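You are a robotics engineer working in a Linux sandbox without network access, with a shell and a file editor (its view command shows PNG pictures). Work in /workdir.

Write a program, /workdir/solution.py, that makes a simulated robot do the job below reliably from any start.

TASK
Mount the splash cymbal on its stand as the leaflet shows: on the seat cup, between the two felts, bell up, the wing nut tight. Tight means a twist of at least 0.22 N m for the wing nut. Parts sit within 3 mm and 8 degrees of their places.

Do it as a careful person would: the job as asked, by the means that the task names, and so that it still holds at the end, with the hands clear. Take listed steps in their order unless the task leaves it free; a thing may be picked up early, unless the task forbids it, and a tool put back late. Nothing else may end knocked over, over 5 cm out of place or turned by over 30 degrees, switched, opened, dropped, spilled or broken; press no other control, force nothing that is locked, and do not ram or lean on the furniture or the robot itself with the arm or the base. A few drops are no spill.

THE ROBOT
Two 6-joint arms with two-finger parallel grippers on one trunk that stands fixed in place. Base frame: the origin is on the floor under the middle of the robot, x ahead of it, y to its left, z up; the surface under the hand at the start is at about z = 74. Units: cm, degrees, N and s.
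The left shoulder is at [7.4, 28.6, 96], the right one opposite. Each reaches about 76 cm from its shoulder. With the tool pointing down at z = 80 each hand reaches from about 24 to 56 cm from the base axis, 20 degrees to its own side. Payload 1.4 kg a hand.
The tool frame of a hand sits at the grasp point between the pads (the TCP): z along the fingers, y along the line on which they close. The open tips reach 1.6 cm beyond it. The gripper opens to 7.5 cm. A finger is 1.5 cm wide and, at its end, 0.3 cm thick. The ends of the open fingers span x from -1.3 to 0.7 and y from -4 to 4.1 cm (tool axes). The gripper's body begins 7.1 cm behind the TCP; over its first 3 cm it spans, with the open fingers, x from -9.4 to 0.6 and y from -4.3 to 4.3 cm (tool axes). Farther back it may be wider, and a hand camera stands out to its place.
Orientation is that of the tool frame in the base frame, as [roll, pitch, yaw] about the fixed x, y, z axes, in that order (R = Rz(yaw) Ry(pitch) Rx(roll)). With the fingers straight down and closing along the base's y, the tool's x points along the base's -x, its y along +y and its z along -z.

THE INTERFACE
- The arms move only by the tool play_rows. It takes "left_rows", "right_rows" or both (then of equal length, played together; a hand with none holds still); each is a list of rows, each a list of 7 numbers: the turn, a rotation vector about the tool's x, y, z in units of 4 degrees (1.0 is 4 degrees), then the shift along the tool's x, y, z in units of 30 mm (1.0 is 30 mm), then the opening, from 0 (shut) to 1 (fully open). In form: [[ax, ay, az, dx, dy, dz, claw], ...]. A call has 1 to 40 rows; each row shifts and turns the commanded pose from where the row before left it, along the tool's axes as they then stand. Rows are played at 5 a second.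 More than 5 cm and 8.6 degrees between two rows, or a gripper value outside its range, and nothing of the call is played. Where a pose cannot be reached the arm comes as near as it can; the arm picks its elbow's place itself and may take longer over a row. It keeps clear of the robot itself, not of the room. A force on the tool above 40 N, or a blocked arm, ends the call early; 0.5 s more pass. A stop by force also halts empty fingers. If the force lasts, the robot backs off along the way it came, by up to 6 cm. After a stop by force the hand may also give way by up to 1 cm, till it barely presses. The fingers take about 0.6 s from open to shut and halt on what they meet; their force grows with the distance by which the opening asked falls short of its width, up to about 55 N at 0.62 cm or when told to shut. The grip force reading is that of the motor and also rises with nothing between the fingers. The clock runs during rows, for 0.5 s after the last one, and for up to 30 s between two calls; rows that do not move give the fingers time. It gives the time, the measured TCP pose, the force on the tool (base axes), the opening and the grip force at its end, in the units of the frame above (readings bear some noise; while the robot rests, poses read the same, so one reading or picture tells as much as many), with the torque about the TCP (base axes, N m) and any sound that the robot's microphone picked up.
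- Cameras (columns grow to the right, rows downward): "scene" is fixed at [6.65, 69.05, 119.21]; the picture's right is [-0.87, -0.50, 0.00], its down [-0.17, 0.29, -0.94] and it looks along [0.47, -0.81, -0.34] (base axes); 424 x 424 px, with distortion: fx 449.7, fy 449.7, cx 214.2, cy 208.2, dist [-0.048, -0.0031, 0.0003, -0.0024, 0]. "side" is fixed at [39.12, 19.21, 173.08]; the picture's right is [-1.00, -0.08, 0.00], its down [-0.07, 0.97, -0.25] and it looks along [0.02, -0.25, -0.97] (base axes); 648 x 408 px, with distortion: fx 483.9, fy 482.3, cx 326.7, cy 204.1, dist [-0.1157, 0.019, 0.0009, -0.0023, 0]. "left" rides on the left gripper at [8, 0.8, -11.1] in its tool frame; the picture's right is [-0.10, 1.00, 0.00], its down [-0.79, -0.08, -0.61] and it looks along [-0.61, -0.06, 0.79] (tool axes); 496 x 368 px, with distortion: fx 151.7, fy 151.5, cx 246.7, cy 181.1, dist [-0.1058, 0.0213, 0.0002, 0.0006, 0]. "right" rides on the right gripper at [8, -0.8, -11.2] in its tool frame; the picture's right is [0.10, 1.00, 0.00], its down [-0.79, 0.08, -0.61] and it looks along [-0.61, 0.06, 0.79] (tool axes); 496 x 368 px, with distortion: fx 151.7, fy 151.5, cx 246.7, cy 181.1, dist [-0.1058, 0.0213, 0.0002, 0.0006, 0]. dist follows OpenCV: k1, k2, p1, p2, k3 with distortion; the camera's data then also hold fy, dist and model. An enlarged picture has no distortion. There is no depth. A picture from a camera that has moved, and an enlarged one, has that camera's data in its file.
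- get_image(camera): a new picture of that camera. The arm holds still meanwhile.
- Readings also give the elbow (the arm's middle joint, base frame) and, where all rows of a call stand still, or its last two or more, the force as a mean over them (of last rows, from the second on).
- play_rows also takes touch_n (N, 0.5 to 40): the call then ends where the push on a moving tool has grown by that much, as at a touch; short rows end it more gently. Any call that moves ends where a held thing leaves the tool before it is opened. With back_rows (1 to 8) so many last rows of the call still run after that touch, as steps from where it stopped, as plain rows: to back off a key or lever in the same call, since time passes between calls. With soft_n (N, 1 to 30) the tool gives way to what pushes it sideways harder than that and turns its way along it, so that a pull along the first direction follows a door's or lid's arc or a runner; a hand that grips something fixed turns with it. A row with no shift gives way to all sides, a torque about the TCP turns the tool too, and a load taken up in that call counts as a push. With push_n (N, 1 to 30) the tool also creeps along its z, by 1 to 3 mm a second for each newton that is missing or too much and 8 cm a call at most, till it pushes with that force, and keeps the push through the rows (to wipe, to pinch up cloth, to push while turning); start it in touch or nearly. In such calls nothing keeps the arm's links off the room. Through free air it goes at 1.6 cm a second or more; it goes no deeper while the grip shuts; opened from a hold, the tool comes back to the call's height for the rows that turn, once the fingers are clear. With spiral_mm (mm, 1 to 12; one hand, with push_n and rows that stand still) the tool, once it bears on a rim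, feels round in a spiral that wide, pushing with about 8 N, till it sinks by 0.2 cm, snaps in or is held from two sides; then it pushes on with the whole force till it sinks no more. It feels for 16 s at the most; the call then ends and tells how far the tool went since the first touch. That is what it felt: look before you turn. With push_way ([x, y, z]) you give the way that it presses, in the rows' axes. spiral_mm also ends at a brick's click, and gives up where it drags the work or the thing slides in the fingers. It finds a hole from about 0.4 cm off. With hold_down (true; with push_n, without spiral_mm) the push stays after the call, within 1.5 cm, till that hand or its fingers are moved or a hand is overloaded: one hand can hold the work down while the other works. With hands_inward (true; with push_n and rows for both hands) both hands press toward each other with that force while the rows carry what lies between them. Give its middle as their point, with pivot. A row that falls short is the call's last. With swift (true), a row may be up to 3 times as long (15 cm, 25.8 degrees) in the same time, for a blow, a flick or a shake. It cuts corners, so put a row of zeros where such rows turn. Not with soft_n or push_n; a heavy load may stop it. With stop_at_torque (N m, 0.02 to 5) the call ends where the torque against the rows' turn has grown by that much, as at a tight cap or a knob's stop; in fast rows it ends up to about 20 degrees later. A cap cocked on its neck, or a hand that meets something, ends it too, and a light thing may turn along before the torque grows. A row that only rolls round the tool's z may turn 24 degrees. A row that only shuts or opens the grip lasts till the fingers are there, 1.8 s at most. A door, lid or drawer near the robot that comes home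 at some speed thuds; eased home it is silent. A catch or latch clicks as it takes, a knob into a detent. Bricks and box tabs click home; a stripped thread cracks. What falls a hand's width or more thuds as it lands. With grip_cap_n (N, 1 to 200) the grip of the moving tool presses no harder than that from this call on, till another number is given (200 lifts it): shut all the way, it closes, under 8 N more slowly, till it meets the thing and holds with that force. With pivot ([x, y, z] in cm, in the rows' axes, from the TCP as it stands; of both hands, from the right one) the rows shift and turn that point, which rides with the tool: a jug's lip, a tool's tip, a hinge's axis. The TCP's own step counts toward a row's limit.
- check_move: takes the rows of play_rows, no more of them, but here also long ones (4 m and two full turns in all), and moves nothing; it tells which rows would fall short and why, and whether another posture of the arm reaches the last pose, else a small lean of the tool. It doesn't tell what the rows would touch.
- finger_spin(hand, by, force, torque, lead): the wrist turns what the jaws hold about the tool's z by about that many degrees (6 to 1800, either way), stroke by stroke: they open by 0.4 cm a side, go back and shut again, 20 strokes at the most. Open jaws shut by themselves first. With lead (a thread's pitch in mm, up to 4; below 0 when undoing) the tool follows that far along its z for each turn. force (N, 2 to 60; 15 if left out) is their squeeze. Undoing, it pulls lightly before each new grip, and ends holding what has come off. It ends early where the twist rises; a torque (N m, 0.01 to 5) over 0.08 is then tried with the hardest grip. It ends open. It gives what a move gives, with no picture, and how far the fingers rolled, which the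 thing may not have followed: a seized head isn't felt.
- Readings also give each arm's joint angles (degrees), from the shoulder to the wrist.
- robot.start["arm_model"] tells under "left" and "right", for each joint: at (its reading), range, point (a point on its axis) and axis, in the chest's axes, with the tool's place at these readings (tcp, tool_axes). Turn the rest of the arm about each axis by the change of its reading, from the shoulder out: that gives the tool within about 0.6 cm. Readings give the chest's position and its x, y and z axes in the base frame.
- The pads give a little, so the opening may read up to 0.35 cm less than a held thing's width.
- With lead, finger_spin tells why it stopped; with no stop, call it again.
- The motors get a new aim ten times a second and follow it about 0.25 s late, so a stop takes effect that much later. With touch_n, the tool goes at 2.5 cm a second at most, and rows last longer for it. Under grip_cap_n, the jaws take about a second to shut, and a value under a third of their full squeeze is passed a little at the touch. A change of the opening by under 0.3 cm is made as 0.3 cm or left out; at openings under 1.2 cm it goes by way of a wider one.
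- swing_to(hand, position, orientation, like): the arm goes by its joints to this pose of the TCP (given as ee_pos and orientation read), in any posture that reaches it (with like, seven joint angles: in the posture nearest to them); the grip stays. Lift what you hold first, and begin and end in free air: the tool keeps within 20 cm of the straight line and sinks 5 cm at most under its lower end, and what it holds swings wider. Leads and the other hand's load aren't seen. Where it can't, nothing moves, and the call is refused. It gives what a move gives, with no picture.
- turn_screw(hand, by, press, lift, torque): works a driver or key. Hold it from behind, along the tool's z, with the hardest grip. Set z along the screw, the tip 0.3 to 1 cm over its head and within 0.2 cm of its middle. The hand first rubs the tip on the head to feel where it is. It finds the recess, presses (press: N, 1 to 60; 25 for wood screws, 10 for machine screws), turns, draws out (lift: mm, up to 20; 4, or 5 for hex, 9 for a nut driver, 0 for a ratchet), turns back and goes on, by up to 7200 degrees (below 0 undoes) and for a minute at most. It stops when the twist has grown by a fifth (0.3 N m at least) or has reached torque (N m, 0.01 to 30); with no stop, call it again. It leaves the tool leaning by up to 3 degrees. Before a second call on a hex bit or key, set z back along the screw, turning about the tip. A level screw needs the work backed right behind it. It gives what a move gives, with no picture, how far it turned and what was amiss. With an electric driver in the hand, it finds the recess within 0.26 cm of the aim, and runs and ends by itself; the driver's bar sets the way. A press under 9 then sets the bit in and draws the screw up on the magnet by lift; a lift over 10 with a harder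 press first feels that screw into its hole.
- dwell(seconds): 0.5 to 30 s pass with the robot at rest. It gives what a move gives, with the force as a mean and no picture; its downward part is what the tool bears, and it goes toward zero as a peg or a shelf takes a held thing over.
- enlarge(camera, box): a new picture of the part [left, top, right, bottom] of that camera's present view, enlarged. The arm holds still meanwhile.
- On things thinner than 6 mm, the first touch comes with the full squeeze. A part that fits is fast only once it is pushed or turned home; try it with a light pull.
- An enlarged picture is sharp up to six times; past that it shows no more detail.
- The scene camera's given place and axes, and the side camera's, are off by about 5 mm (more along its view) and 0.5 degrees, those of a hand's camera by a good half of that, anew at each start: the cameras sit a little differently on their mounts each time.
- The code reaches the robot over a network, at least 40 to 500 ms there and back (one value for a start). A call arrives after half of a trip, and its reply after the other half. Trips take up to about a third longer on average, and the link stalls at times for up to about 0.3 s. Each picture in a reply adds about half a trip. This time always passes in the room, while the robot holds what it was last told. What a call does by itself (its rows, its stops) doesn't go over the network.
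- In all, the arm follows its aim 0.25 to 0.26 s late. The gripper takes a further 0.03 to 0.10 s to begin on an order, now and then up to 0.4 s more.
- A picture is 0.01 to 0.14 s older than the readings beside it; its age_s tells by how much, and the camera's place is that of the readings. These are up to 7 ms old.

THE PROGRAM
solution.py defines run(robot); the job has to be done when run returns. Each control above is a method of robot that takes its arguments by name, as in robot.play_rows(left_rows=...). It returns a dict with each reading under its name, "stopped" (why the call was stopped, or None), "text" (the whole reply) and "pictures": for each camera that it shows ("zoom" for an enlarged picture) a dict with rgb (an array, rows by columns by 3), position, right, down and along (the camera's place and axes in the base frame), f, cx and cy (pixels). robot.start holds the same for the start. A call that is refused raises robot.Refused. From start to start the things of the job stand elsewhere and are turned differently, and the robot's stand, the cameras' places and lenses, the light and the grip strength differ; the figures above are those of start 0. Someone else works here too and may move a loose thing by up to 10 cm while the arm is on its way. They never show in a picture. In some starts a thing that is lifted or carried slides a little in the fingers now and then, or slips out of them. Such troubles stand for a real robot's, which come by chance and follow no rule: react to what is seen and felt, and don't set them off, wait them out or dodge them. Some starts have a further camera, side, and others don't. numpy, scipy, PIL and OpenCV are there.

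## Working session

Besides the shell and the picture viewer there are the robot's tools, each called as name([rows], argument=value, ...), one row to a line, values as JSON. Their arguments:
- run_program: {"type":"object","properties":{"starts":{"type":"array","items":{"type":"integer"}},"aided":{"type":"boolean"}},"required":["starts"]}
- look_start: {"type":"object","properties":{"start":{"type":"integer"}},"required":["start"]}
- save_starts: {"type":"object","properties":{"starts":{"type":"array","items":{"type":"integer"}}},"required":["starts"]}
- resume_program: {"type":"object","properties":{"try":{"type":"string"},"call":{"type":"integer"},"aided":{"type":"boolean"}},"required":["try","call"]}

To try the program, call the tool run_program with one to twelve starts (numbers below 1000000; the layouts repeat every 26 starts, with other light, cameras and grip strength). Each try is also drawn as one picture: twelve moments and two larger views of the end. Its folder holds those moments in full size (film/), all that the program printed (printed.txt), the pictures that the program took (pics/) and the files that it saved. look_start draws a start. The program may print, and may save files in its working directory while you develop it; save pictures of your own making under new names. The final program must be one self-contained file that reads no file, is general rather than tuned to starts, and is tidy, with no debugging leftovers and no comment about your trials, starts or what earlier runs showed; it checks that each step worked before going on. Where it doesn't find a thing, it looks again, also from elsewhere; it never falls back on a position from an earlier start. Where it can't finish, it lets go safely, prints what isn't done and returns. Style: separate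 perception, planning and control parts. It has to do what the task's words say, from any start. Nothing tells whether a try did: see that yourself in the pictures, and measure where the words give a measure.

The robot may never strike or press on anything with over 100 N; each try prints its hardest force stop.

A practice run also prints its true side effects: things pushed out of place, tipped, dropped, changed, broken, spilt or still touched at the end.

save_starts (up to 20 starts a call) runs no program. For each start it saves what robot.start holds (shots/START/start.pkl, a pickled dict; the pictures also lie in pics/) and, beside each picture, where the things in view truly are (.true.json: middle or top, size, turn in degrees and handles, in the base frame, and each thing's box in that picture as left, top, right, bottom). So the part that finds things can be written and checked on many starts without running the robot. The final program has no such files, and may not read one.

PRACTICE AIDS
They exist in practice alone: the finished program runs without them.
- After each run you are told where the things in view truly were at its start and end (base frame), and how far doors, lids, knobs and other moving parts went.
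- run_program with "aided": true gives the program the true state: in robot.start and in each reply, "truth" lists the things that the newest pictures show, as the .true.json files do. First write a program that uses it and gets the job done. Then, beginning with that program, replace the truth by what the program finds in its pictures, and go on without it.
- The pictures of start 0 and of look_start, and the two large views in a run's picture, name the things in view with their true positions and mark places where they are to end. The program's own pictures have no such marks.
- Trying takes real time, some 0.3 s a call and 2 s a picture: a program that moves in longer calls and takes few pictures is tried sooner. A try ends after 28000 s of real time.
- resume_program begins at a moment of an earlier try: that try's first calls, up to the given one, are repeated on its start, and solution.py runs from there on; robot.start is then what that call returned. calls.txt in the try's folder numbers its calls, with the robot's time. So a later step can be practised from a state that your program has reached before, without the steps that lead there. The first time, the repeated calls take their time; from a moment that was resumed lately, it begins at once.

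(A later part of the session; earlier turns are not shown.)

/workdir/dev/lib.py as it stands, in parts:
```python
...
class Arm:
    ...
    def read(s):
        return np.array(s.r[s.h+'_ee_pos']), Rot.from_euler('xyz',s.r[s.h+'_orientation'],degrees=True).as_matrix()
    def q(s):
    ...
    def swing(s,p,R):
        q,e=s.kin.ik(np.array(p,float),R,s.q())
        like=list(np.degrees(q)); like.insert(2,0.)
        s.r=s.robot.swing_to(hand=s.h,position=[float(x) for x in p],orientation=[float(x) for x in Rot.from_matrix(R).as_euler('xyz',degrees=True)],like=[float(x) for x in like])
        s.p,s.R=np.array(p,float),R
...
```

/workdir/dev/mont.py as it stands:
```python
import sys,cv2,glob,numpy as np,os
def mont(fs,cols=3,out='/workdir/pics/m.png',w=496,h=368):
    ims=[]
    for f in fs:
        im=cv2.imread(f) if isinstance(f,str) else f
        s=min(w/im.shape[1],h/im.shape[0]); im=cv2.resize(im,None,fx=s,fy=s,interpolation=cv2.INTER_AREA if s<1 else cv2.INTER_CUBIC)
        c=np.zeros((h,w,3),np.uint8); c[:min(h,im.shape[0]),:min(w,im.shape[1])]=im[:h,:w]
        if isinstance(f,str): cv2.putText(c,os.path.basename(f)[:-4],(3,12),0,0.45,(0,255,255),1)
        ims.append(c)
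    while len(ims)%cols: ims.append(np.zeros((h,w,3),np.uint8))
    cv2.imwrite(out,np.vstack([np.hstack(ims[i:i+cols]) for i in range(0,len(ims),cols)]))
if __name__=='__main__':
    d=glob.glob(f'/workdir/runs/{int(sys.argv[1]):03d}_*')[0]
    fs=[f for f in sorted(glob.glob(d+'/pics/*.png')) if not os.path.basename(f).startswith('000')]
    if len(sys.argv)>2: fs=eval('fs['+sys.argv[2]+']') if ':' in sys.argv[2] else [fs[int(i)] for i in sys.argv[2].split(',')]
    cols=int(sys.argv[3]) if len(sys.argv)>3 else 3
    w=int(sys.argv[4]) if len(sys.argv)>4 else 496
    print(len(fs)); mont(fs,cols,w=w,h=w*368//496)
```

View /workdir/pics/m.png

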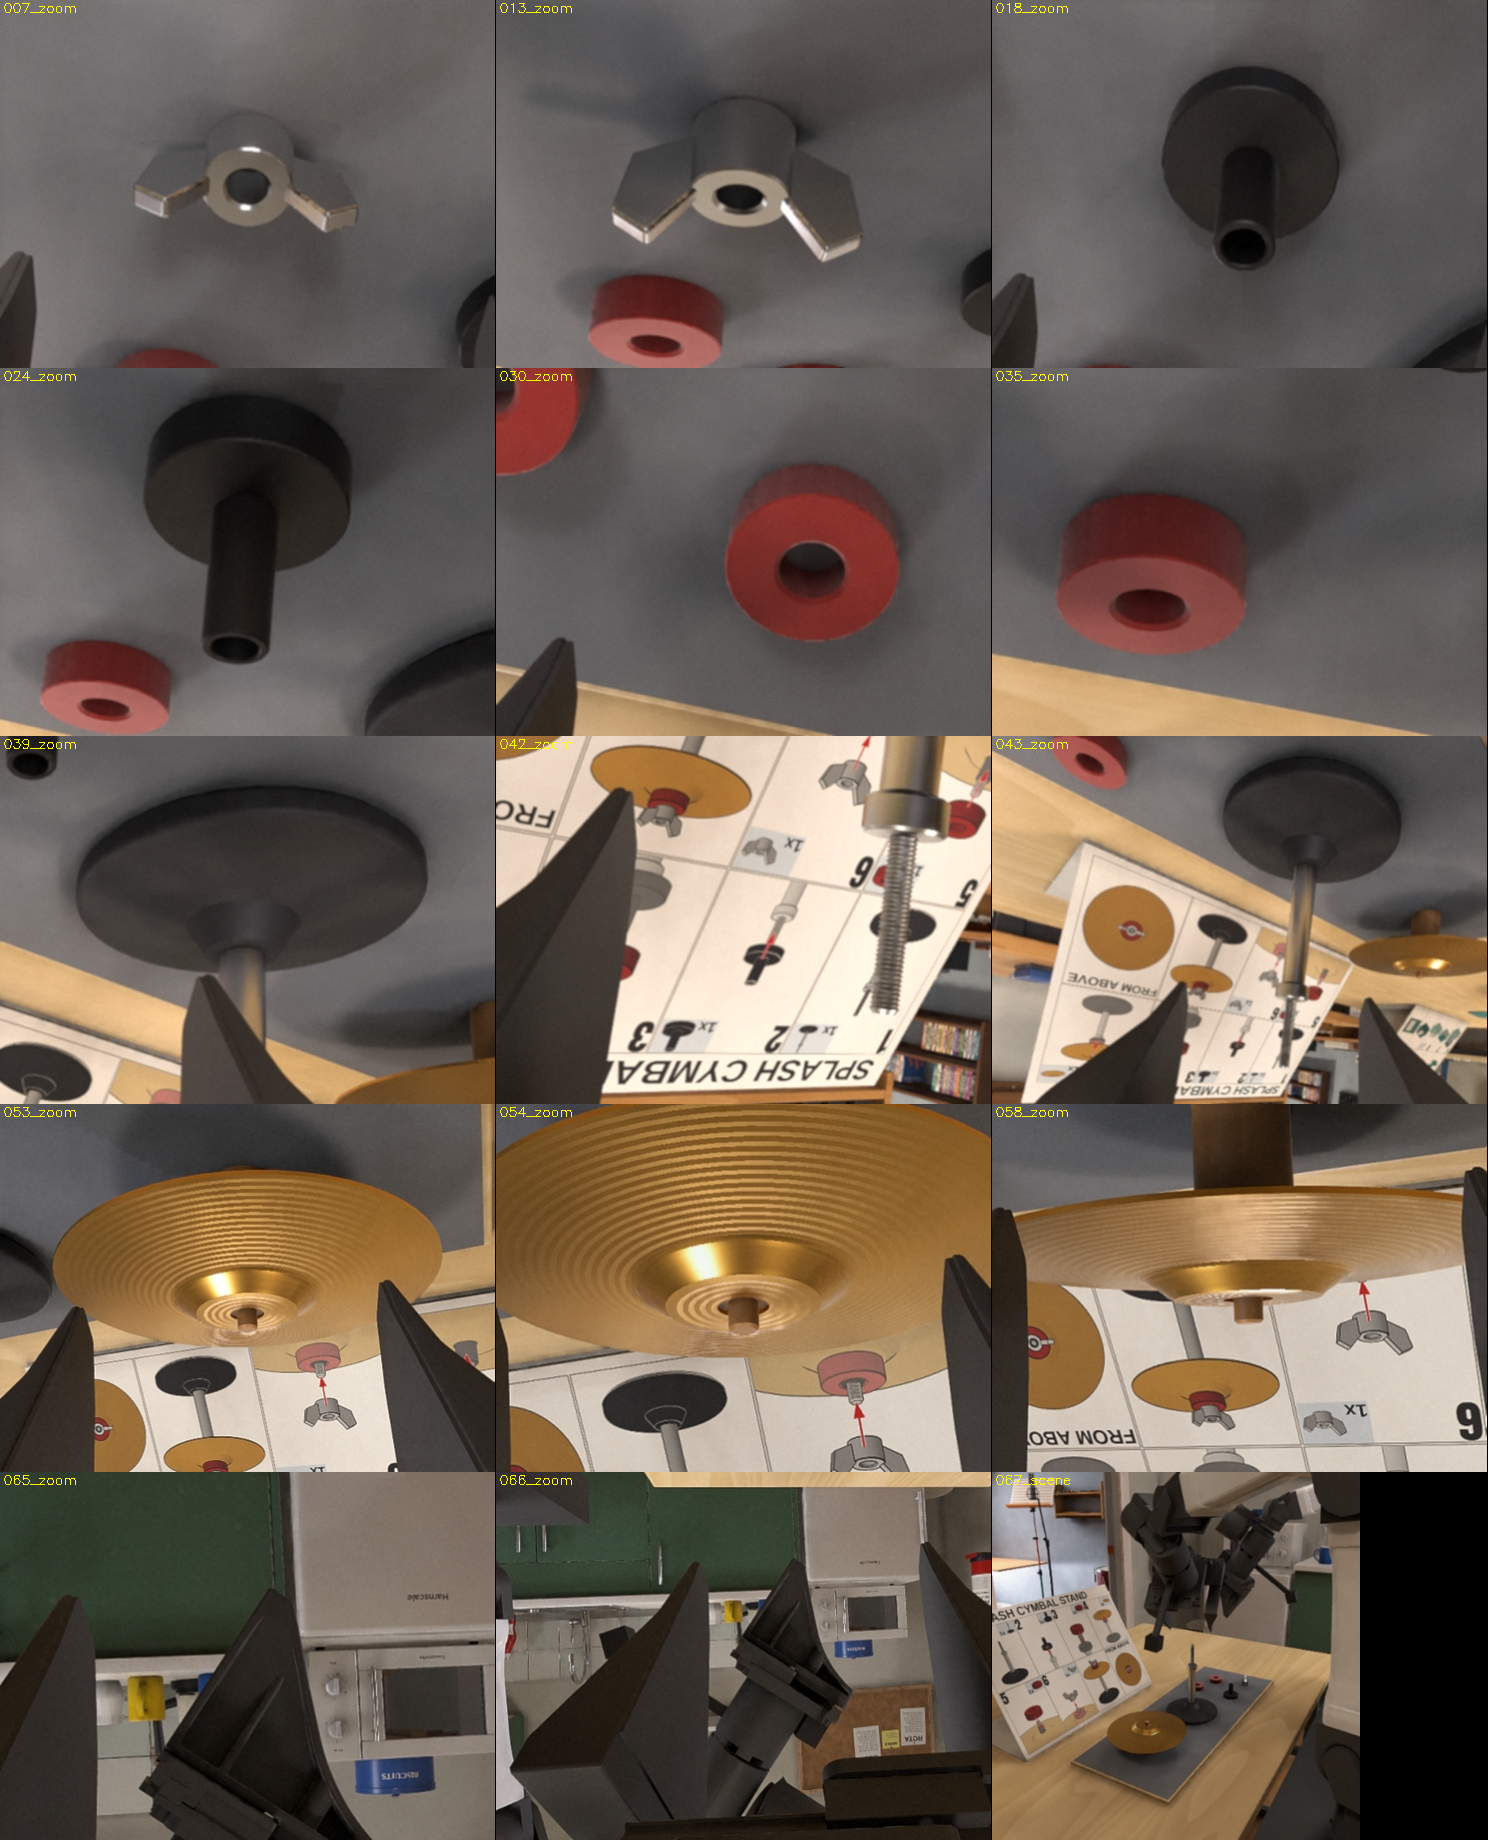

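```bash
cd /workdir; cat > dev/core.py <<'EOF'
import numpy as np, cv2
from scipy.ndimage import gaussian_filter1d, maximum_filter1d
from scipy.spatial.transform import Rotation
UP = np.array([0.0, 0.0, 1.0])

def unit(v):
    return v / (np.linalg.norm(v, axis=-1, keepdims=True) + 1e-12)
def turn(v): return Rotation.from_rotvec(v).as_matrix()
def turn_of(R): return Rotation.from_matrix(R).as_rotvec()

class Pose:
    def __init__(self, p=(0, 0, 0), R=np.eye(3)):
        self.p, self.R = np.array(p, float), np.array(R, float)
    def __matmul__(self, o): return Pose(self.out(o.p), self.R @ o.R)
    def inv(self): return Pose(-self.p @ self.R, self.R.T)
    def out(self, x): return np.asarray(x) @ self.R.T + self.p
    def into(self, x): return (np.asarray(x) - self.p) @ self.R
    def moved(self, d): return Pose(self.p + d[:3], turn(d[3:]) @ self.R)
    def minus(self, o): return np.r_[self.p - o.p, turn_of(self.R @ o.R.T)]
    def __repr__(s): return f'{np.round(s.p,2)} z{np.round(np.degrees(np.arcsin(s.R[:2,2])),1)}'

class Lathe:
    """A solid of revolution; profile runs (radius, height) with the solid on its left."""
    def __init__(self, profile, look, skip=(), creases=()):
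        self.profile = np.array(profile, float)
        self.look = look if isinstance(look, list) else [look] * len(profile)
        self.creases = creases
        step = np.diff(self.profile, axis=0)
        self.normals = unit(np.c_[step[:, 1], -step[:, 0]])
    def contour(self, eye, spacing):
        out = []
        for i in range(1, len(self.profile) - 1):
            r, h = self.profile[i]
            (a, b), (c, d) = self.normals[i - 1:i + 1]
            if self.look[i] is None or a * d - b * c <= 0: continue
            ang = np.linspace(0, 2 * np.pi, int(np.clip(2 * np.pi * r / spacing, 12, 160)), endpoint=False)
            radial = np.c_[np.cos(ang), np.sin(ang), 0 * ang]
            x = r * radial + h * UP
            n1, n2 = a * radial + b * UP, c * radial + d * UP
            f1, f2 = ((n * (eye - x)).sum(1) > 0 for n in (n1, n2))
            rim = f1 != f2
            out.append((x[rim], np.cross(UP, radial)[rim], (n1 + n2)[rim], self.look[i], i))
            if i in self.creases:
                m = f1 & f2
                out.append((x[m], np.cross(UP, radial)[m], (n1 - n2)[m], 'edge', i + .25))
        reach, bearing = np.hypot(*eye[:2]), np.arctan2(eye[1], eye[0])
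        for i, (a, b) in enumerate(self.normals):
            (r0, h0), (r1, h1) = self.profile[i:i + 2]
            n = int(np.hypot(r1 - r0, h1 - h0) / spacing)
            if a < 0.3 or n < 1 or self.look[i] is None: continue
            cos = (r0 - b / a * (eye[2] - h0)) / max(reach, 1e-6)
            if abs(cos) >= 1: continue
            s = (np.arange(n)[:, None] + 0.5) / n
            for ang in bearing + np.arccos(cos) * np.array([1, -1]):
                radial = np.array([np.cos(ang), np.sin(ang), 0])
                lo, hi = r0 * radial + h0 * UP, r1 * radial + h1 * UP
                out.append((lo + s * (hi - lo), 0 * s + unit(hi - lo), 0 * s + a * radial + b * UP, self.look[i], i + .5))
        return out
    def hides(self, eye, x):
        d = x - eye
        far = 1 - 0.12 / np.linalg.norm(d, axis=1)
        hit = np.zeros(len(x), bool)
        dz = np.where(abs(d[:, 2]) < 1e-9, 1e-9, d[:, 2])
        for (r0, h0), (r1, h1) in zip(self.profile, self.profile[1:]):
            if abs(h1 - h0) < 1e-6:
                t = (h0 - eye[2]) / dz
                r = np.linalg.norm(eye[:2] + t[:, None] * d[:, :2], axis=1)
                hit |= (t > 0) & (t < far) & (r > min(r0, r1)) & (r < max(r0, r1))
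                continue
            k = (r1 - r0) / (h1 - h0)
            re = r0 + k * (eye[2] - h0)
            a = (d[:, :2] ** 2).sum(1) - (k * dz) ** 2
            b = d[:, :2] @ eye[:2] - re * k * dz
            disc = b * b - a * (eye[:2] @ eye[:2] - re * re)
            for sign in (1, -1):
                t = (-b + sign * np.sqrt(np.maximum(disc, 0))) / (a + 1e-12)
                z = eye[2] + t * dz
                hit |= (disc > 1e-3 * a * a / (d * d).sum(1)) & (t > 0) & (t < far) & (z > min(h0, h1)) & (z < max(h0, h1))
        return hit

class Prism:
    """A convex outline in the x-z plane (counter-clockwise), drawn out along y."""
    def __init__(self, outline, half, look):
        o = np.array(outline, float); n = len(o)
        self.look = look
        self.corners = np.array([[x, y, z] for y in (-half, half) for x, z in o])
        step = np.roll(o, -1, 0) - o
        self.normals = np.vstack([unit(np.c_[step[:, 1], 0 * step[:, 0], -step[:, 0]]), [0, -1, 0], [0, 1, 0]])
        self.offsets = (self.corners @ self.normals.T).max(0)
        self.edges = [e for i in range(n) for e in ((i, i + n, i, (i - 1) % n), (i, (i + 1) % n, i, n), (i + n, (i + 1) % n + n, i, n + 1))]
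    def contour(self, eye, spacing):
        facing = self.normals @ eye > self.offsets
        out = []
        for j, (a, b, f, g) in enumerate(self.edges):
            lo, hi = self.corners[a], self.corners[b]
            n = int(np.linalg.norm(hi - lo) / spacing)
            if n and (facing[f] or facing[g]):
                s = (np.arange(n)[:, None] + 0.5) / n
                side = self.normals[f] + self.normals[g] * (1 if facing[f] != facing[g] else -1)
                out.append((lo + s * (hi - lo), 0 * s + unit(hi - lo), 0 * s + side, self.look if facing[f] != facing[g] else 'edge', j))
        return out
    def hides(self, eye, x):
        d = x - eye
        rate = d @ self.normals.T
        t = (self.offsets - 0.01 - self.normals @ eye) / np.where(abs(rate) < 1e-9, 1e-9, rate)
        enter = np.where(rate < 0, t, 0).max(1)
        leave = np.where(rate >= 0, t, 1).min(1)
        return enter < leave

class Sheet:
    def __init__(self, hx, hy): self.half = np.array([hx, hy, 0])
    def contour(self, eye, spacing):
        out = []
        for j, (o, t) in enumerate((np.eye(3)[[0, 1]], np.eye(3)[[1, 0]], -np.eye(3)[[0, 1]], -np.eye(3)[[1, 0]])):
            s = np.linspace(-1, 1, int(2 * abs(t @ self.half) / max(spacing, 0.3)))[1:-1, None]
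            out.append((self.half * (o + s * t), 0 * s + t, 0 * s + o, 'grey', j))
        return out
    def hides(self, eye, x): return np.zeros(len(x), bool)

class Thing:
    def __init__(self, solids, pose, name=''):
        self.solids, self.pose, self.name = solids, pose, name
    def hides(self, eye, x):
        eye, x = self.pose.into(eye), self.pose.into(x)
        return np.any([s.hides(eye, x) for s in self.solids], axis=0)

class View:
    def __init__(self, picture, carrier, mount):
        self.rgb = np.asarray(picture['rgb'], np.float32)
        self.carrier, self.mount = carrier, mount
        self.f = np.array([picture['f'], picture.get('fy', picture['f'])])
        self.centre = np.array([picture['cx'], picture['cy']])
        self.dist = np.array(picture.get('dist', np.zeros(5)), float)
        self.size = np.array(self.rgb.shape[1::-1])
        log = np.log(self.rgb + 14)
        r, g, b = log.transpose(2, 0, 1)
        self.maps = {'grey': (r + g) / 2 - b, 'brass': b - (r + g) / 2, 'dark': log.mean(2), 'red': g - r, 'bright': -log.mean(2), 'edge': log}
    @property
    def pose(self): return self.carrier.pose @ self.mount
    def project(self, x):
        q = self.pose.into(x)
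        z = np.maximum(q[..., 2], 1e-3)
        u, v = q[..., 0] / z, q[..., 1] / z
        k1, k2, p1, p2, k3 = self.dist
        r2 = np.minimum(u * u + v * v, 25)
        g = 1 + r2 * (k1 + r2 * (k2 + r2 * k3))
        return np.stack([u * g + 2 * p1 * u * v + p2 * (r2 + 2 * u * u), v * g + p1 * (r2 + 2 * v * v) + 2 * p2 * u * v], -1) * self.f + self.centre
    def shows(self, uv, margin=2):
        return ((uv > margin) & (uv < self.size - 1 - margin)).all(-1)
    def sample(self, look, uv):
        uv = uv.astype(np.float32)
        return cv2.remap(self.maps[look], uv[..., 0], uv[..., 1], cv2.INTER_LINEAR, borderMode=cv2.BORDER_REPLICATE)

def camera_pose(picture):
    axes = np.array([picture['right'], picture['down'], picture['along']], float).T
    return Pose(picture['position'], Rotation.from_matrix(axes).as_matrix())

class Trace:
    """The visible contour of one thing in one view, with the picture's edges across it."""
    def __init__(self, view, thing, others=()):
        self.view, self.thing = view, thing
        cam = view.pose
        depth = max(np.linalg.norm(thing.pose.p - cam.p), 8)
        pieces = [c for s in thing.solids for c in s.contour(thing.pose.into(cam.p), 3.5 * depth / view.f[0])]
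        x, t, o = (np.vstack([c[i] for c in pieces]) for i in range(3))
        look = np.concatenate([[c[3]] * len(c[0]) for c in pieces])
        ids = np.concatenate([[c[4]] * len(c[0]) for c in pieces])
        x, t, o = thing.pose.out(x), t @ thing.pose.R.T, o @ thing.pose.R.T
        uv = view.project(x)
        keep = view.shows(uv)
        for other in [thing, *others]:
            keep[keep] = ~other.hides(cam.p, x[keep] + 0.02 * unit(o[keep]) * (other is thing))
        self.x, t, o, self.uv, self.look, self.ids = x[keep], t[keep], o[keep], uv[keep], look[keep], ids[keep]
        grad = np.stack([(view.project(self.x + 1e-3 * e) - self.uv) / 1e-3 for e in np.eye(3)], -1)
        self.along = unit(np.einsum('nij,nj->ni', grad, t))
        self.across = self.along[:, ::-1] * [1, -1]
        self.across *= np.where(np.einsum('ni,nij,nj->n', self.across, grad, o) < 0, -1, 1)[:, None]
        self.grad = np.einsum('ni,nij->nj', self.across, grad)
    def jacobian(self, body):
        sign = (body is self.thing) - (body is self.view.carrier)
        return sign * np.c_[self.grad, np.cross(self.x - body.pose.p, self.grad)]
    def response(self, reach):
        """Edge strength at offsets -reach..reach (half-pixel steps) across the contour."""
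        s = np.arange(-2 * reach - 3, 2 * reach + 4) / 2
        out = np.zeros((len(self.x), len(s) - 6), np.float32)
        for look in set(self.look):
            m = self.look == look
            uv = self.uv[m, None] + s[:, None] * self.across[m, None]
            p = sum(self.view.sample(look, uv + k * self.along[m, None]) for k in (-1.5, -0.5, 0.5, 1.5)) / 4
            step = (p[:, 6:] + p[:, 5:-1] + p[:, 4:-2] - p[:, 2:-4] - p[:, 1:-5] - p[:, :-6]) / 3
            out[m] = np.sqrt((step ** 2).mean(2)) if look == 'edge' else np.maximum(step, 0)
        return out
    def edges(self, reach):
        g = self.response(reach + 3)
        s = np.arange(g.shape[1]) / 2 - reach - 3
        peak = (g >= maximum_filter1d(g, 5, axis=1)) & (abs(s) <= reach)
        k = (peak * np.sqrt(g) * np.exp(-(s / reach) ** 2)).argmax(1)
        rows = np.arange(len(k))
        top = g[rows, k] * peak[rows, k]
        near = np.clip(k[:, None] + np.arange(-3, 4), 0, len(s) - 1)
        w = np.maximum(g[rows[:, None], near] - 0.6 * top[:, None], 0)
        return (w * s[near]).sum(1) / (w.sum(1) + 1e-9), np.clip((top - 0.02) / 0.12, 0, 1)

def spread(shift, degrees):
    return np.r_[np.broadcast_to(shift, 3), np.radians(np.broadcast_to(degrees, 3))] + 1e-6

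def search(body, sigma, traces, rng=np.random.default_rng(0), count=600):
    """Move a body to where its contours lie best on edges, within about 2.5 sigma."""
    traces = [t for t in traces if len(t.x)]
    if not traces: return 0
    J = np.vstack([t.jacobian(body) for t in traces]) * sigma
    reach = int(np.clip(2.5 * np.percentile(np.linalg.norm(J, axis=1), 90), 4, 70))
    g = np.vstack([t.response(reach) for t in traces])
    g = g / (g + 0.15)
    g = np.pad(g - 0.7 * gaussian_filter1d(g, 16, axis=1), ((0, 0), (1, 1)))
    rows = np.arange(len(J))
    pool, scale = np.zeros((1, 6)), 1.1
    for width in np.geomspace(max(reach / 7, 1), 0.7, 7):
        soft = gaussian_filter1d(maximum_filter1d(g, int(2 * width) * 2 + 1, axis=1), width, axis=1)
        soft[:, [0, -1]] = 0
        cov = np.linalg.inv(np.eye(6) / scale ** 2 + (J.T @ J / len(J) / (2 * width) ** 2 if len(pool) > 1 else 0))
        pool = np.vstack([pool, pool[rng.integers(len(pool), size=count * (3 if len(pool) == 1 else 1))]])
        pool[-len(pool) + 30 if len(pool) > count * 3 else 30:] += 0
        noise = rng.multivariate_normal(np.zeros(6), cov, len(pool)); noise[:30] = 0
        pool = pool + noise
        k = np.clip(np.rint(2 * (pool @ J.T + reach)).astype(int) + 1, 0, g.shape[1] - 1)
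        score = soft[rows, k].mean(1) - 0.003 * (pool ** 2).sum(1)
        pool, scale = pool[np.argsort(-score)[:30]], scale * 0.7
    body.pose = body.pose.moved(pool[0] * sigma)
    return score.max()

def refine(priors, make_traces, reaches=(5, 3, 2)):
    """Least squares over the poses of several bodies; priors: {body: (pose, sigma)}."""
    bodies = list(priors)
    stiff = np.concatenate([priors[b][1] for b in bodies]) ** -2.0
    for reach in reaches:
        traces = [t for t in make_traces() if len(t.x)]
        if not traces: return [], np.diag(1 / stiff)
        J = np.vstack([np.hstack([t.jacobian(b) for b in bodies]) for t in traces])
        found = [t.edges(reach) for t in traces]
        d, trust = (np.concatenate(a) for a in zip(*found))
        off = np.concatenate([b.pose.minus(priors[b][0]) for b in bodies])
        step = np.zeros(len(off))
        for width in np.geomspace(reach, max(reach / 3, 0.8), 6):
            w = trust / (1 + ((d - J @ step) / width) ** 2) ** 2
            H = J.T @ (w[:, None] * J) + np.diag(stiff)
            step = np.linalg.solve(H, J.T @ (w * d) - stiff * off)
        for i, b in enumerate(bodies):
            b.pose = b.pose.moved(step[6 * i:6 * i + 6])
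    miss = np.split(d - J @ step, np.cumsum([len(t.x) for t in traces]))
    for t, m, (_, trust) in zip(traces, miss, found):
        t.miss, t.good = m, (abs(m) < 1.2) & (trust > 0.25)
    return traces, np.linalg.inv(H)

def overlay(view, traces, scale=2):
    im = cv2.resize(view.rgb[..., ::-1].astype(np.uint8), None, fx=scale, fy=scale, interpolation=cv2.INTER_CUBIC)
    for t in traces:
        if t.view is not view: continue
        for u, g in zip(t.uv, getattr(t, 'good', np.ones(len(t.uv), bool))):
            cv2.circle(im, (int(((u[0] + .5) * scale - .5) * 16), int(((u[1] + .5) * scale - .5) * 16)), 9, (0, 255, 0) if g else (255, 0, 255), -1, cv2.LINE_AA, 4)
    return im
EOF
cat > dev/shapes.py <<'EOF'
from core import *
BOARD=[Sheet(10.7,27.7)]
STAND=[Lathe([(0,0),(6,0),(6,.8),(1.8,1.5),(1.0,2.7),(.78,2.7),(.78,11.3),(1.1,11.3),(1.1,12.2),(.4,12.2),(.4,16.8),(.3,16.9),(0,16.9)],
   [None,'dark','dark',None,None,None,'edge','edge','edge','edge','edge','edge',None],creases=(8,))]
CUP=[Lathe([(.45,0),(1.9,0),(1.9,.9),(.6,.9),(.6,3.6),(.45,3.6),(.45,0)],['dark']*5+[None]*2)]
FELT=[Lathe([(.7,0),(1.8,0),(1.8,1.2),(.7,1.2),(.7,0)],['red']*3+['edge',None],creases=(2,3))]
CYMBAL=[Lathe([(.7,1.3),(1.55,1.3),(2.25,.72),(7.5,0),(7.5,.1),(2.3,.82),(1.6,1.4),(.7,1.4),(.7,1.3)],[None,None,None,'brass','brass',None,'edge','edge',None],creases=(6,7))]
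WING=[(.9,.3),(1.95,.95),(2.3,2.1),(1.8,2.4),(.75,1.35)]
def nut(W=WING,r=.95,h=1.35): return [Lathe([(.42,0),(r,0),(r,h),(.42,h),(.42,0)],'edge',creases=(2,3)),Prism(W,.2,'edge'),Prism([(-x,z) for x,z in W[::-1]],.2,'edge')]
NUT=nut()
def finger_solids(width):
    out=[]
    for s in (1,-1):
        for pts in ([(-.6,1.6,.3),(.6,1.6,.3),(-1.6,0,.7),(.7,0,.7),(-2.6,-2,1.3),(.7,-2,1.3)],[(-2.6,-2,1.3),(.7,-2,1.3),(-5,-5,3),(.7,-5,3),(-9.4,-7.1,4),(.7,-7.1,4)]):
            out.append(Hull([(x,s*(width/2+y),z) for x,z,t in pts for y in (-.05,t)]))
    out.append(Hull([(x,y,z) for x in(-9.4,.7) for y in(-5,5) for z in(-7.1,-10.5)]))
    out.append(Hull([(x,y,z) for x in(-7.6,-1.2) for y in(-3.2,3.2) for z in(-10,-24)]))
    return out
from scipy.spatial import ConvexHull
class Hull(Prism):
    def __init__(s,pts):
        e=ConvexHull(pts).equations; s.normals,s.offsets=e[:,:3],-e[:,3]; s.corners=np.array(pts)
EOF
cat > dev/dims.py <<'EOF'
from shapes import *; import pickle,sys
from mont import mont
np.set_printoptions(precision=2,suppress=True,linewidth=170)
def readpose(r,h): return Pose(r[h+'_ee_pos'],Rotation.from_euler('xyz',r[h+'_orientation'],degrees=True).as_matrix())
def report(traces):
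    for t in traces:
        g=np.linalg.norm(t.grad,axis=1)
        print('    ',t.thing.name,f'f{t.view.f[0]:.0f}',t.good.sum(),'/',len(t.good),' '.join(f'{i:g}:{np.median((t.miss/g)[t.ids==i])*10:+.2f}({(t.good&(t.ids==i)).sum()})' for i in np.unique(t.ids) if (t.ids==i).sum()>3))
if __name__=='__main__':
    log=pickle.load(open('../runs/005_start0/log.pkl','rb'))
    board=Thing(BOARD,Pose([45,-3,74.9]),'board');stand=Thing(STAND,Pose([45,-3,74.9]),'stand');cym=Thing(CYMBAL,Pose([45,15,79.7]),'cym')
    th={'nut':Thing(NUT,Pose([40,-24,74.9],turn(UP*np.radians(-65))),'nut'),'cup':Thing(CUP,Pose([40.5,-15.5,74.9]),'cup'),'felt':Thing(FELT,Pose([50,-15.5,74.9]),'felt'),'base':stand,'rod':stand,'stand':stand,'cym':cym,'cymhole':cym}
    ims=[]
    for i,e in enumerate(log):
        if e['cam'] not in('left','right'): continue
        if e['box'] is None:
            rp=readpose(e['r'],e['cam']); hand=Thing(finger_solids(7.5),rp); mount=rp.inv()@camera_pose(e['pic']); v=View(e['pic'],hand,mount)
            mk=lambda:[Trace(v,board,[hand,stand,cym]),Trace(v,stand,[hand,cym])]
            sg=spread(.7,3); search(hand,sg,mk()); tr,cov=refine({hand:(rp,sg)},mk)
            d=hand.pose.minus(rp); print(i,e['cam'],d[:3],np.degrees(d[3:]),np.sqrt(np.diag(cov))[:3],[(int(t.good.sum()),len(t.good)) for t in tr])
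            if i+1<len(log) and log[i+1]['tag'] in ('base','cym'): report(tr)
        elif e['tag'] in th:
            z=View(e['pic'],hand,mount); o=th[e['tag']]; p0=o.pose
            mk=lambda:[Trace(z,o,[hand])]
            sg=spread([.15,.15,.02],[.1,.1,1]); search(o,sg,mk()); tr,cov=refine({o:(p0,sg)},mk,(6,4,4))
            print('  ',e['tag'],o.pose.p-p0.p); report(tr); ims.append(overlay(z,tr)); o.pose=p0
    mont([ims[i] for i in eval(sys.argv[1])],3,w=660,h=490)
EOF
cd dev; time python3 dims.py [1,3,5,6,7,8,11,12,13]
```

```text
0 right [-0.27  0.12 -0.41] [-0.25 -3.47  0.87] [0.05 0.07 0.15] [(120, 122), (24, 24)]
1 right [-0.09  0.15 -0.42] [-0.32 -3.18  0.93] [0.03 0.05 0.14] [(127, 130), (21, 24)]
   nut [-0.24 -0.29 -0.02]
     nut f881 172 / 335 0:-0.31(0) 1:-0.06(30) 1.5:-0.22(2) 2:+0.02(38) 2.25:-0.07(25) 3:-0.39(1) 3.25:-0.10(18) 4:-0.04(13) 5:-0.11(0) 6:-0.68(0) 7:-0.01(13) 8:+0.00(0) 9:-0.01(2) 10:-0.02(20) 11:+0.16(6) 12:-0.14(4)
3 right [-0.01  0.14 -0.15] [-0.6  -2.85  0.53] [0.05 0.04 0.1 ] [(163, 171), (33, 43)]
4 right [0.1  0.18 0.02] [-0.74 -2.61  0.53] [0.06 0.03 0.09] [(162, 172), (29, 45)]
   nut [-0.02 -0.24 -0.06]
     nut f859 149 / 370 0:+0.16(4) 1:-0.04(45) 1.5:-0.05(4) 2:-0.08(33) 2.25:-0.04(28) 3:-0.41(3) 3.25:-0.42(0) 4:+0.17(5) 5:+0.27(0) 6:+0.02(0) 7:+0.30(8) 8:+0.04(0) 9:+0.08(0) 10:+0.13(12) 11:+0.12(7) 12:-0.37(0)
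6 right [-0.12  0.04 -0.13] [-0.36 -2.7   0.63] [0.04 0.07 0.05] [(150, 151), (45, 46)]
7 right [-0.1   0.22 -0.08] [-0.46 -2.73  0.95] [0.02 0.06 0.04] [(161, 163), (46, 48)]
   cup [-0.02 -0.17 -0.07]
     cup f876 173 / 240 1:-0.04(64) 1.5:-0.04(20) 2:-0.06(64) 3.5:-0.30(22) 4:-0.58(3)
9 right [-0.03 -0.14  0.1 ] [-0.31 -2.44  0.37] [0.03 0.06 0.04] [(192, 199), (34, 55)]
10 right [ 0.06 -0.11  0.14] [-0.38 -2.47  0.54] [0.02 0.06 0.03] [(197, 206), (33, 56)]
   cup [ 0.14 -0.33 -0.17]
     cup f856 256 / 265 1:-0.03(73) 1.5:-0.02(24) 2:-0.06(64) 3.5:-0.00(73) 4:-0.17(22)
12 right [0.17 0.2  0.02] [-0.23 -2.    1.35] [0.03 0.04 0.02] [(111, 120), (69, 101)]
13 right [ 0.26  0.19 -0.06] [-0.37 -2.17  1.32] [0.03 0.03 0.02] [(108, 110), (68, 101)]
   felt [ 0.18 -0.21 -0.03]
     felt f872 210 / 294 1:-0.21(37) 1.5:-0.08(21) 2:-0.00(80) 2.25:+0.17(44) 3:-0.05(25) 3.25:-0.41(3)
15 right [ 0.13 -0.01  0.18] [-0.77 -2.47  0.15] [0.03 0.03 0.02] [(121, 131), (49, 99)]
16 right [0.08 0.15 0.31] [-0.58 -2.38  0.92] [0.04 0.03 0.01] [(131, 137), (58, 109)]
   felt [ 0.2  -0.24  0.  ]
     felt f837 246 / 314 1:-0.01(70) 1.5:+0.04(31) 2:+0.03(82) 2.25:+0.07(59) 3:-0.42(4) 3.25:+0.50(0)
18 right [-0.12 -0.11 -0.06] [-0.45 -2.82  0.29] [0.04 0.07 0.09] [(157, 159), (43, 48)]
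     board f152 157 / 159 0:-0.10(56) 1:-1.49(13) 2:+0.08(65) 3:-0.02(23)
     stand f152 43 / 48 1:-1.13(19) 2:+1.62(22)
   base [0.15 0.2  0.02]
     stand f866 53 / 162 1:-0.07(37) 1.5:+0.07(5) 2:-0.03(11)
20 right [-0.32 -0.11  0.27] [-0.47 -2.37  0.04] [0.04 0.06 0.07] [(133, 135), (59, 94)]
   rod [ 0.05  0.06 -0.  ]
     stand f886 103 / 190 7:-0.02(16) 7.5:+0.61(3) 8:+0.11(5) 8.25:+0.02(22) 9.5:-0.18(51) 11:+0.01(6)
   stand [0.14 0.11 0.07]
     stand f342 108 / 200 1:+0.08(52) 1.5:+0.92(2) 2:+1.97(10) 7:+0.03(10) 7.5:+0.04(3) 8:-0.15(8) 8.25:-0.45(5) 9.5:-0.46(14) 11:+0.37(4)
23 left [-0.57  0.48 -0.03] [-1.47 -0.5   2.83] [0.09 0.07 0.09] [(122, 126), (47, 52)]
     board f152 122 / 126 0:-2.57(17) 1:+0.21(22) 2:-0.23(61) 3:+0.19(22)
     stand f152 47 / 52 1:+0.00(15) 2:+0.80(15) 7:-0.18(3) 8:-0.76(3) 8.25:-0.07(5) 9.5:+0.25(5)
   cym [-0.06  0.29  0.08]
     cym f635 147 / 229 3:+0.11(23) 4:+0.28(74) 6.25:+0.01(37) 7:-0.14(4) 7.25:-0.39(9)
   cymhole [-0.02  0.25  0.04]
     cym f882 102 / 190 4:+0.21(38) 6.25:-0.04(47) 7:-0.04(4) 7.25:-0.16(11)
26 left [-0.43  0.37 -0.37] [-2.54 -0.26  0.86] [0.07 0.06 0.1 ] [(129, 139), (42, 42)]
     board f152 129 / 139 0:-1.49(25) 1:-0.29(23) 2:-0.02(59) 3:-0.54(22)
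     stand f152 42 / 42 1:-0.36(18) 2:+0.93(24)
   cym [ 0.06  0.28 -0.04]
     cym f583 146 / 245 3:-0.14(22) 4:-0.03(67) 6:-0.25(20) 6.25:-0.08(25) 7:+0.32(6) 7.25:-0.30(6)
   cymhole [-0.11  0.12 -0.03]
     cym f893 125 / 235 3:-0.07(5) 4:+0.06(41) 6:-0.12(25) 6.25:-0.02(37) 7:-0.22(4) 7.25:-0.10(13)
29 left [-0.32  0.25 -0.17] [-2.23 -0.65  1.03] [0.14 0.05 0.11] [(156, 165), (25, 40)]
     board f152 156 / 165 0:+0.16(51) 1:-0.02(23) 2:+0.08(63) 3:-1.32(19)
     stand f152 25 / 40 1:-0.79(15) 2:+1.06(10)
   cym [-0.35  0.4  -0.01]
     cym f600 82 / 156 3:+0.09(33) 4:+1.53(0) 6:+0.24(19) 6.25:+0.02(8) 7:-0.21(12) 7.25:-0.24(10)
   cymhole [-0.39  0.35  0.  ]
     cym f897 110 / 205 3:+0.04(32) 4:-0.59(0) 6:+0.21(26) 6.25:+0.08(25) 7:-0.23(15) 7.25:-0.02(12)
32 left [-0.71  1.08  0.35] [-1.43  1.24  1.62] [0.1  0.09 0.09] [(101, 101), (71, 75)]
real	0m2.190s
user	0m3.590s
sys	0m0.212s
```

View /workdir/pics/m.png

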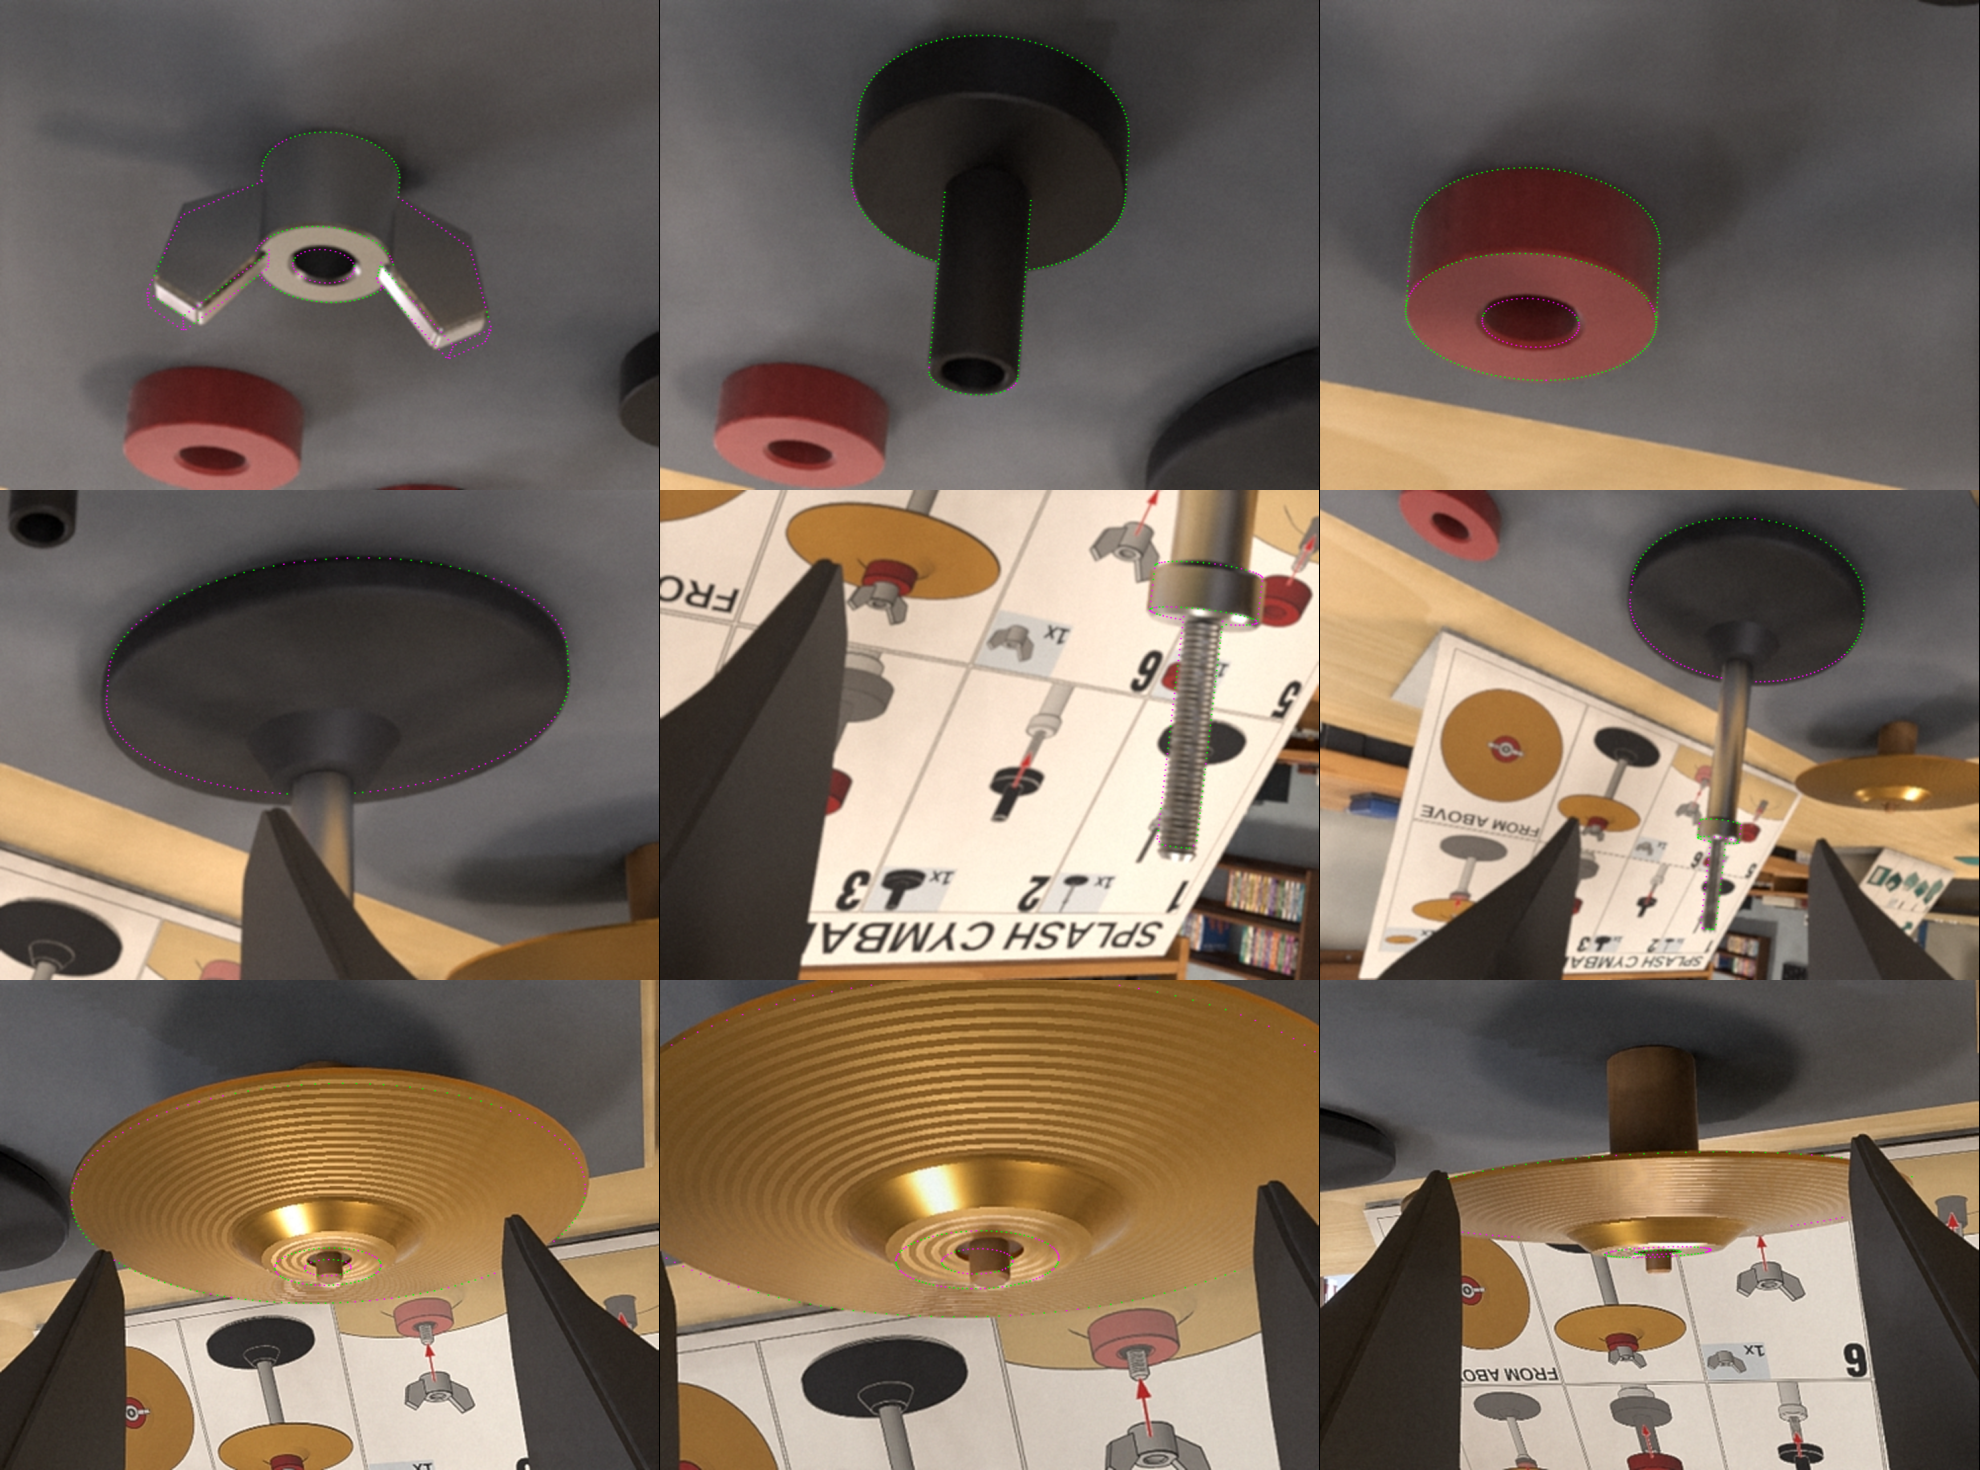

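```bash
cd /workdir/dev; cat > ba.py <<'EOF'
from dims import *
import shapes
from scipy.sparse import lil_matrix
log=pickle.load(open('../runs/005_start0/log.pkl','rb'))
stand_s=Lathe([(0,0),(6,0),(6,1.0),(1.8,1.5),(1.0,2.7),(.8,2.7),(.8,11.3),(1.1,11.3),(1.1,12.2),(.38,12.2),(.38,16.8),(.3,16.9),(0,16.9)],
   [None,'dark','dark',None,None,'edge','edge','edge','edge','edge','edge','edge',None],creases=(8,))
cym_s=Lathe([(.7,1.3),(1.55,1.3),(2.25,.72),(7.5,0),(7.5,.1),(2.3,.82),(1.6,1.4),(.7,1.4),(.7,1.3)],[None,None,None,'brass','brass',None,None,None,None])
sheet=Sheet(10.8,27.8)
board=Thing([sheet],Pose([45,-3,74.9]),'board');stand=Thing([stand_s],Pose([45,-3,74.9]),'stand');cym=Thing([cym_s],Pose([45,15,79.7]),'cym')
nut=Thing([NUT[0]],Pose([40,-24,74.9],turn(UP*np.radians(-65))),'nut');wings=Thing(NUT[1:],nut.pose)
cup=Thing(CUP,Pose([40.5,-15.5,74.9]),'cup');felt=Thing(FELT,Pose([50,-15.5,74.9]),'felt')
things=[board,stand,cym,nut,cup,felt]
groups=[]
for i,e in enumerate(log):
    if e['cam'] not in('left','right'): continue
    if e['box'] is None:
        rp=readpose(e['r'],e['cam']); hand=Thing(finger_solids(7.5),rp); mount=rp.inv()@camera_pose(e['pic']); v=View(e['pic'],hand,mount)
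        mk=lambda:[Trace(v,t,[hand,stand,cym]) for t in (board,stand,cup,felt)]
        sg=spread(.7,3); search(hand,sg,mk()); refine({hand:(rp,sg)},mk); groups.append((hand,[v]))
    elif e['tag'] not in('finger','gripper'): groups[-1][1].append(View(e['pic'],hand,mount))
keys=[('board',0),('board',1),('board',2)]+[(t.name,i,k) for t in things[1:] for i in range(len(t.solids[0].profile)) for k in (0,1)]
N=6*len(groups); n=N+len(keys); cum=np.zeros(len(keys))
for reach in (8,6,4,3,3,2,2):
    rows=[];D=[];W=[];TR=[]
    for gi,(hand,views) in enumerate(groups):
        for v in views:
            for t in things:
                if t is nut and v.f[0]<500: continue
                tr=Trace(v,t,[hand,wings]+[o for o in things if o is not t])
                if not len(tr.x): continue
                d,w=tr.edges(reach if v.f[0]>200 else min(reach,3)); Jm=np.zeros((len(d),n)); Jm[:,6*gi:6*gi+6]=tr.jacobian(hand)
                loc=tr.x-t.pose.p
                if t is board:
                    for k in (0,1): Jm[:,N+k]=(tr.ids%2==k)*tr.grad[:,k]*np.sign(loc[:,k])
                    Jm[:,N+2]=tr.grad[:,2]
                else:
                    gr=(unit(loc[:,:2])*tr.grad[:,:2]).sum(1)
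                    for j,i in enumerate(tr.ids):
                        if i%1==.5:
                            for a in (int(i),int(i)+1): Jm[j,N+keys.index((t.name,a,0))]=gr[j]/2
                        else:
                            c=N+keys.index((t.name,int(i),0)); Jm[j,c]=gr[j]; Jm[j,c+1]=tr.grad[j,2]
                rows.append(Jm);D.append(d);W.append(w*(1 if v.f[0]>200 else .3));TR.append(tr)
    Jm=np.vstack(rows);d=np.concatenate(D);w0=np.concatenate(W)
    st=np.r_[np.tile(spread(1,2),len(groups))**-2,np.full(len(keys),.03**-2)]; x=np.zeros(n); off=np.r_[np.zeros(N),cum]
    for wd in np.geomspace(reach,max(.8,reach/3),6):
        w=w0/(1+((d-Jm@x)/wd)**2)**2; x=np.linalg.solve(Jm.T@(w[:,None]*Jm)+np.diag(st),Jm.T@(w*d)-st*off)
    for gi,(hand,_) in enumerate(groups): hand.pose=hand.pose.moved(x[6*gi:6*gi+6])
    cum+=x[N:]; sheet.half[:2]+=x[N:N+2]; board.pose=board.pose.moved(np.r_[0,0,x[N+2],0,0,0])
    for k,dx in zip(keys[3:],x[N+3:]):
        t=[t for t in things if t.name==k[0]][0]; t.solids[0].profile[k[1],k[2]]+=dx
    print(reach,(abs(d-Jm@x)<1).mean())
np.set_printoptions(precision=3)
print(sheet.half,board.pose)
for t in things[1:]: print(t.name,[tuple(np.round(p,3).tolist()) for p in t.solids[0].profile])
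for tr,m in zip(TR,np.split(d-Jm@x,np.cumsum([len(t.x) for t in TR]))): tr.good=abs(m)<1; tr.miss=m
pickle.dump([(h.pose,[ (v.f,) for v in vs]) for h,vs in groups],open('/tmp/g.pkl','wb'))
zs=[v for h,vs in groups for v in vs[1:]]
mont([overlay(zs[i],TR) for i in (1,6,7,11,12,13)],3,w=660,h=490)
# wing outline, back-projected onto the wing's near face
v=zs[1]; import itertools
g=np.stack(np.meshgrid(np.arange(-2.6,2.6,.005),np.arange(2.7,-.1,-.005)),-1)
y=.2*np.sign(nut.pose.into(v.pose.p)[1])
uv=v.project(nut.pose.out(np.stack([g[...,0],0*g[...,0]+y,g[...,1]],-1))).astype(np.float32)
im=np.clip(cv2.remap(v.rgb,uv[...,0],uv[...,1],cv2.INTER_CUBIC)[...,::-1]*1.7,0,255).astype(np.uint8).copy()
for k in np.arange(-2.5,2.6,.5): cv2.line(im,(int((k+2.6)/.005),0),(int((k+2.6)/.005),560),(0,255,0),1)
for k in np.arange(0,2.6,.5): cv2.line(im,(0,int((2.7-k)/.005)),(1040,int((2.7-k)/.005)),(0,255,0),1)
v=zs[13]; r=unit(np.cross(cym.pose.p-v.pose.p,UP)); g=np.stack(np.meshgrid(np.arange(-2.6,2.6,.005),np.arange(2.4,-.4,-.005)),-1)
uv=v.project(cym.pose.p+g[...,:1]*r+g[...,1:]*UP).astype(np.float32)
im2=np.clip(cv2.remap(v.rgb,uv[...,0],uv[...,1],cv2.INTER_CUBIC)[...,::-1],0,255).astype(np.uint8).copy()
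for k in np.arange(-2.5,2.6,.5): cv2.line(im2,(int((k+2.6)/.005),0),(int((k+2.6)/.005),560),(0,255,0),1)
for k in np.arange(0,2.6,.5): cv2.line(im2,(0,int((2.4-k)/.005)),(1040,int((2.4-k)/.005)),(0,255,0),1)
m=cv2.imread('../pics/m.png'); cv2.imwrite('../pics/m.png',np.vstack([m,cv2.resize(np.hstack([im,im2]),(1980,533))]))
EOF
time python3 ba.py
```

```text
8 0.7433655006031363
6 0.7926767420630896
4 0.7936022819885901
3 0.795966420966421
3 0.7995474647742467
2 0.8066811011444479
2 0.8065414775072225
[10.652 27.665  0.   ] [45.   -3.   74.84] z[0. 0.]
stand [(0.0, 0.0), (5.882, 0.169), (5.985, 1.108), (1.8, 1.5), (1.0, 2.7), (0.723, 2.7), (0.723, 11.3), (1.08, 11.271), (1.079, 12.153), (0.266, 12.2), (0.266, 16.8), (0.298, 16.875), (0.0, 16.9)]
cym [(0.7, 1.3), (1.55, 1.3), (2.25, 0.72), (7.487, 0.018), (7.616, 0.104), (2.3, 0.82), (1.6, 1.4), (0.7, 1.4), (0.7, 1.3)]
nut [(0.42, 0.0), (0.947, -0.01), (0.931, 1.369), (0.422, 1.311), (0.42, 0.0)]
cup [(0.45, 0.0), (1.901, -0.001), (1.897, 0.844), (0.604, 0.9), (0.585, 3.573), (0.45, 3.6), (0.45, 0.0)]
felt [(0.7, 0.0), (1.79, 0.046), (1.793, 1.195), (0.666, 1.139), (0.7, 0.0)]
real	0m6.608s
user	0m9.207s
sys	0m0.500s
```

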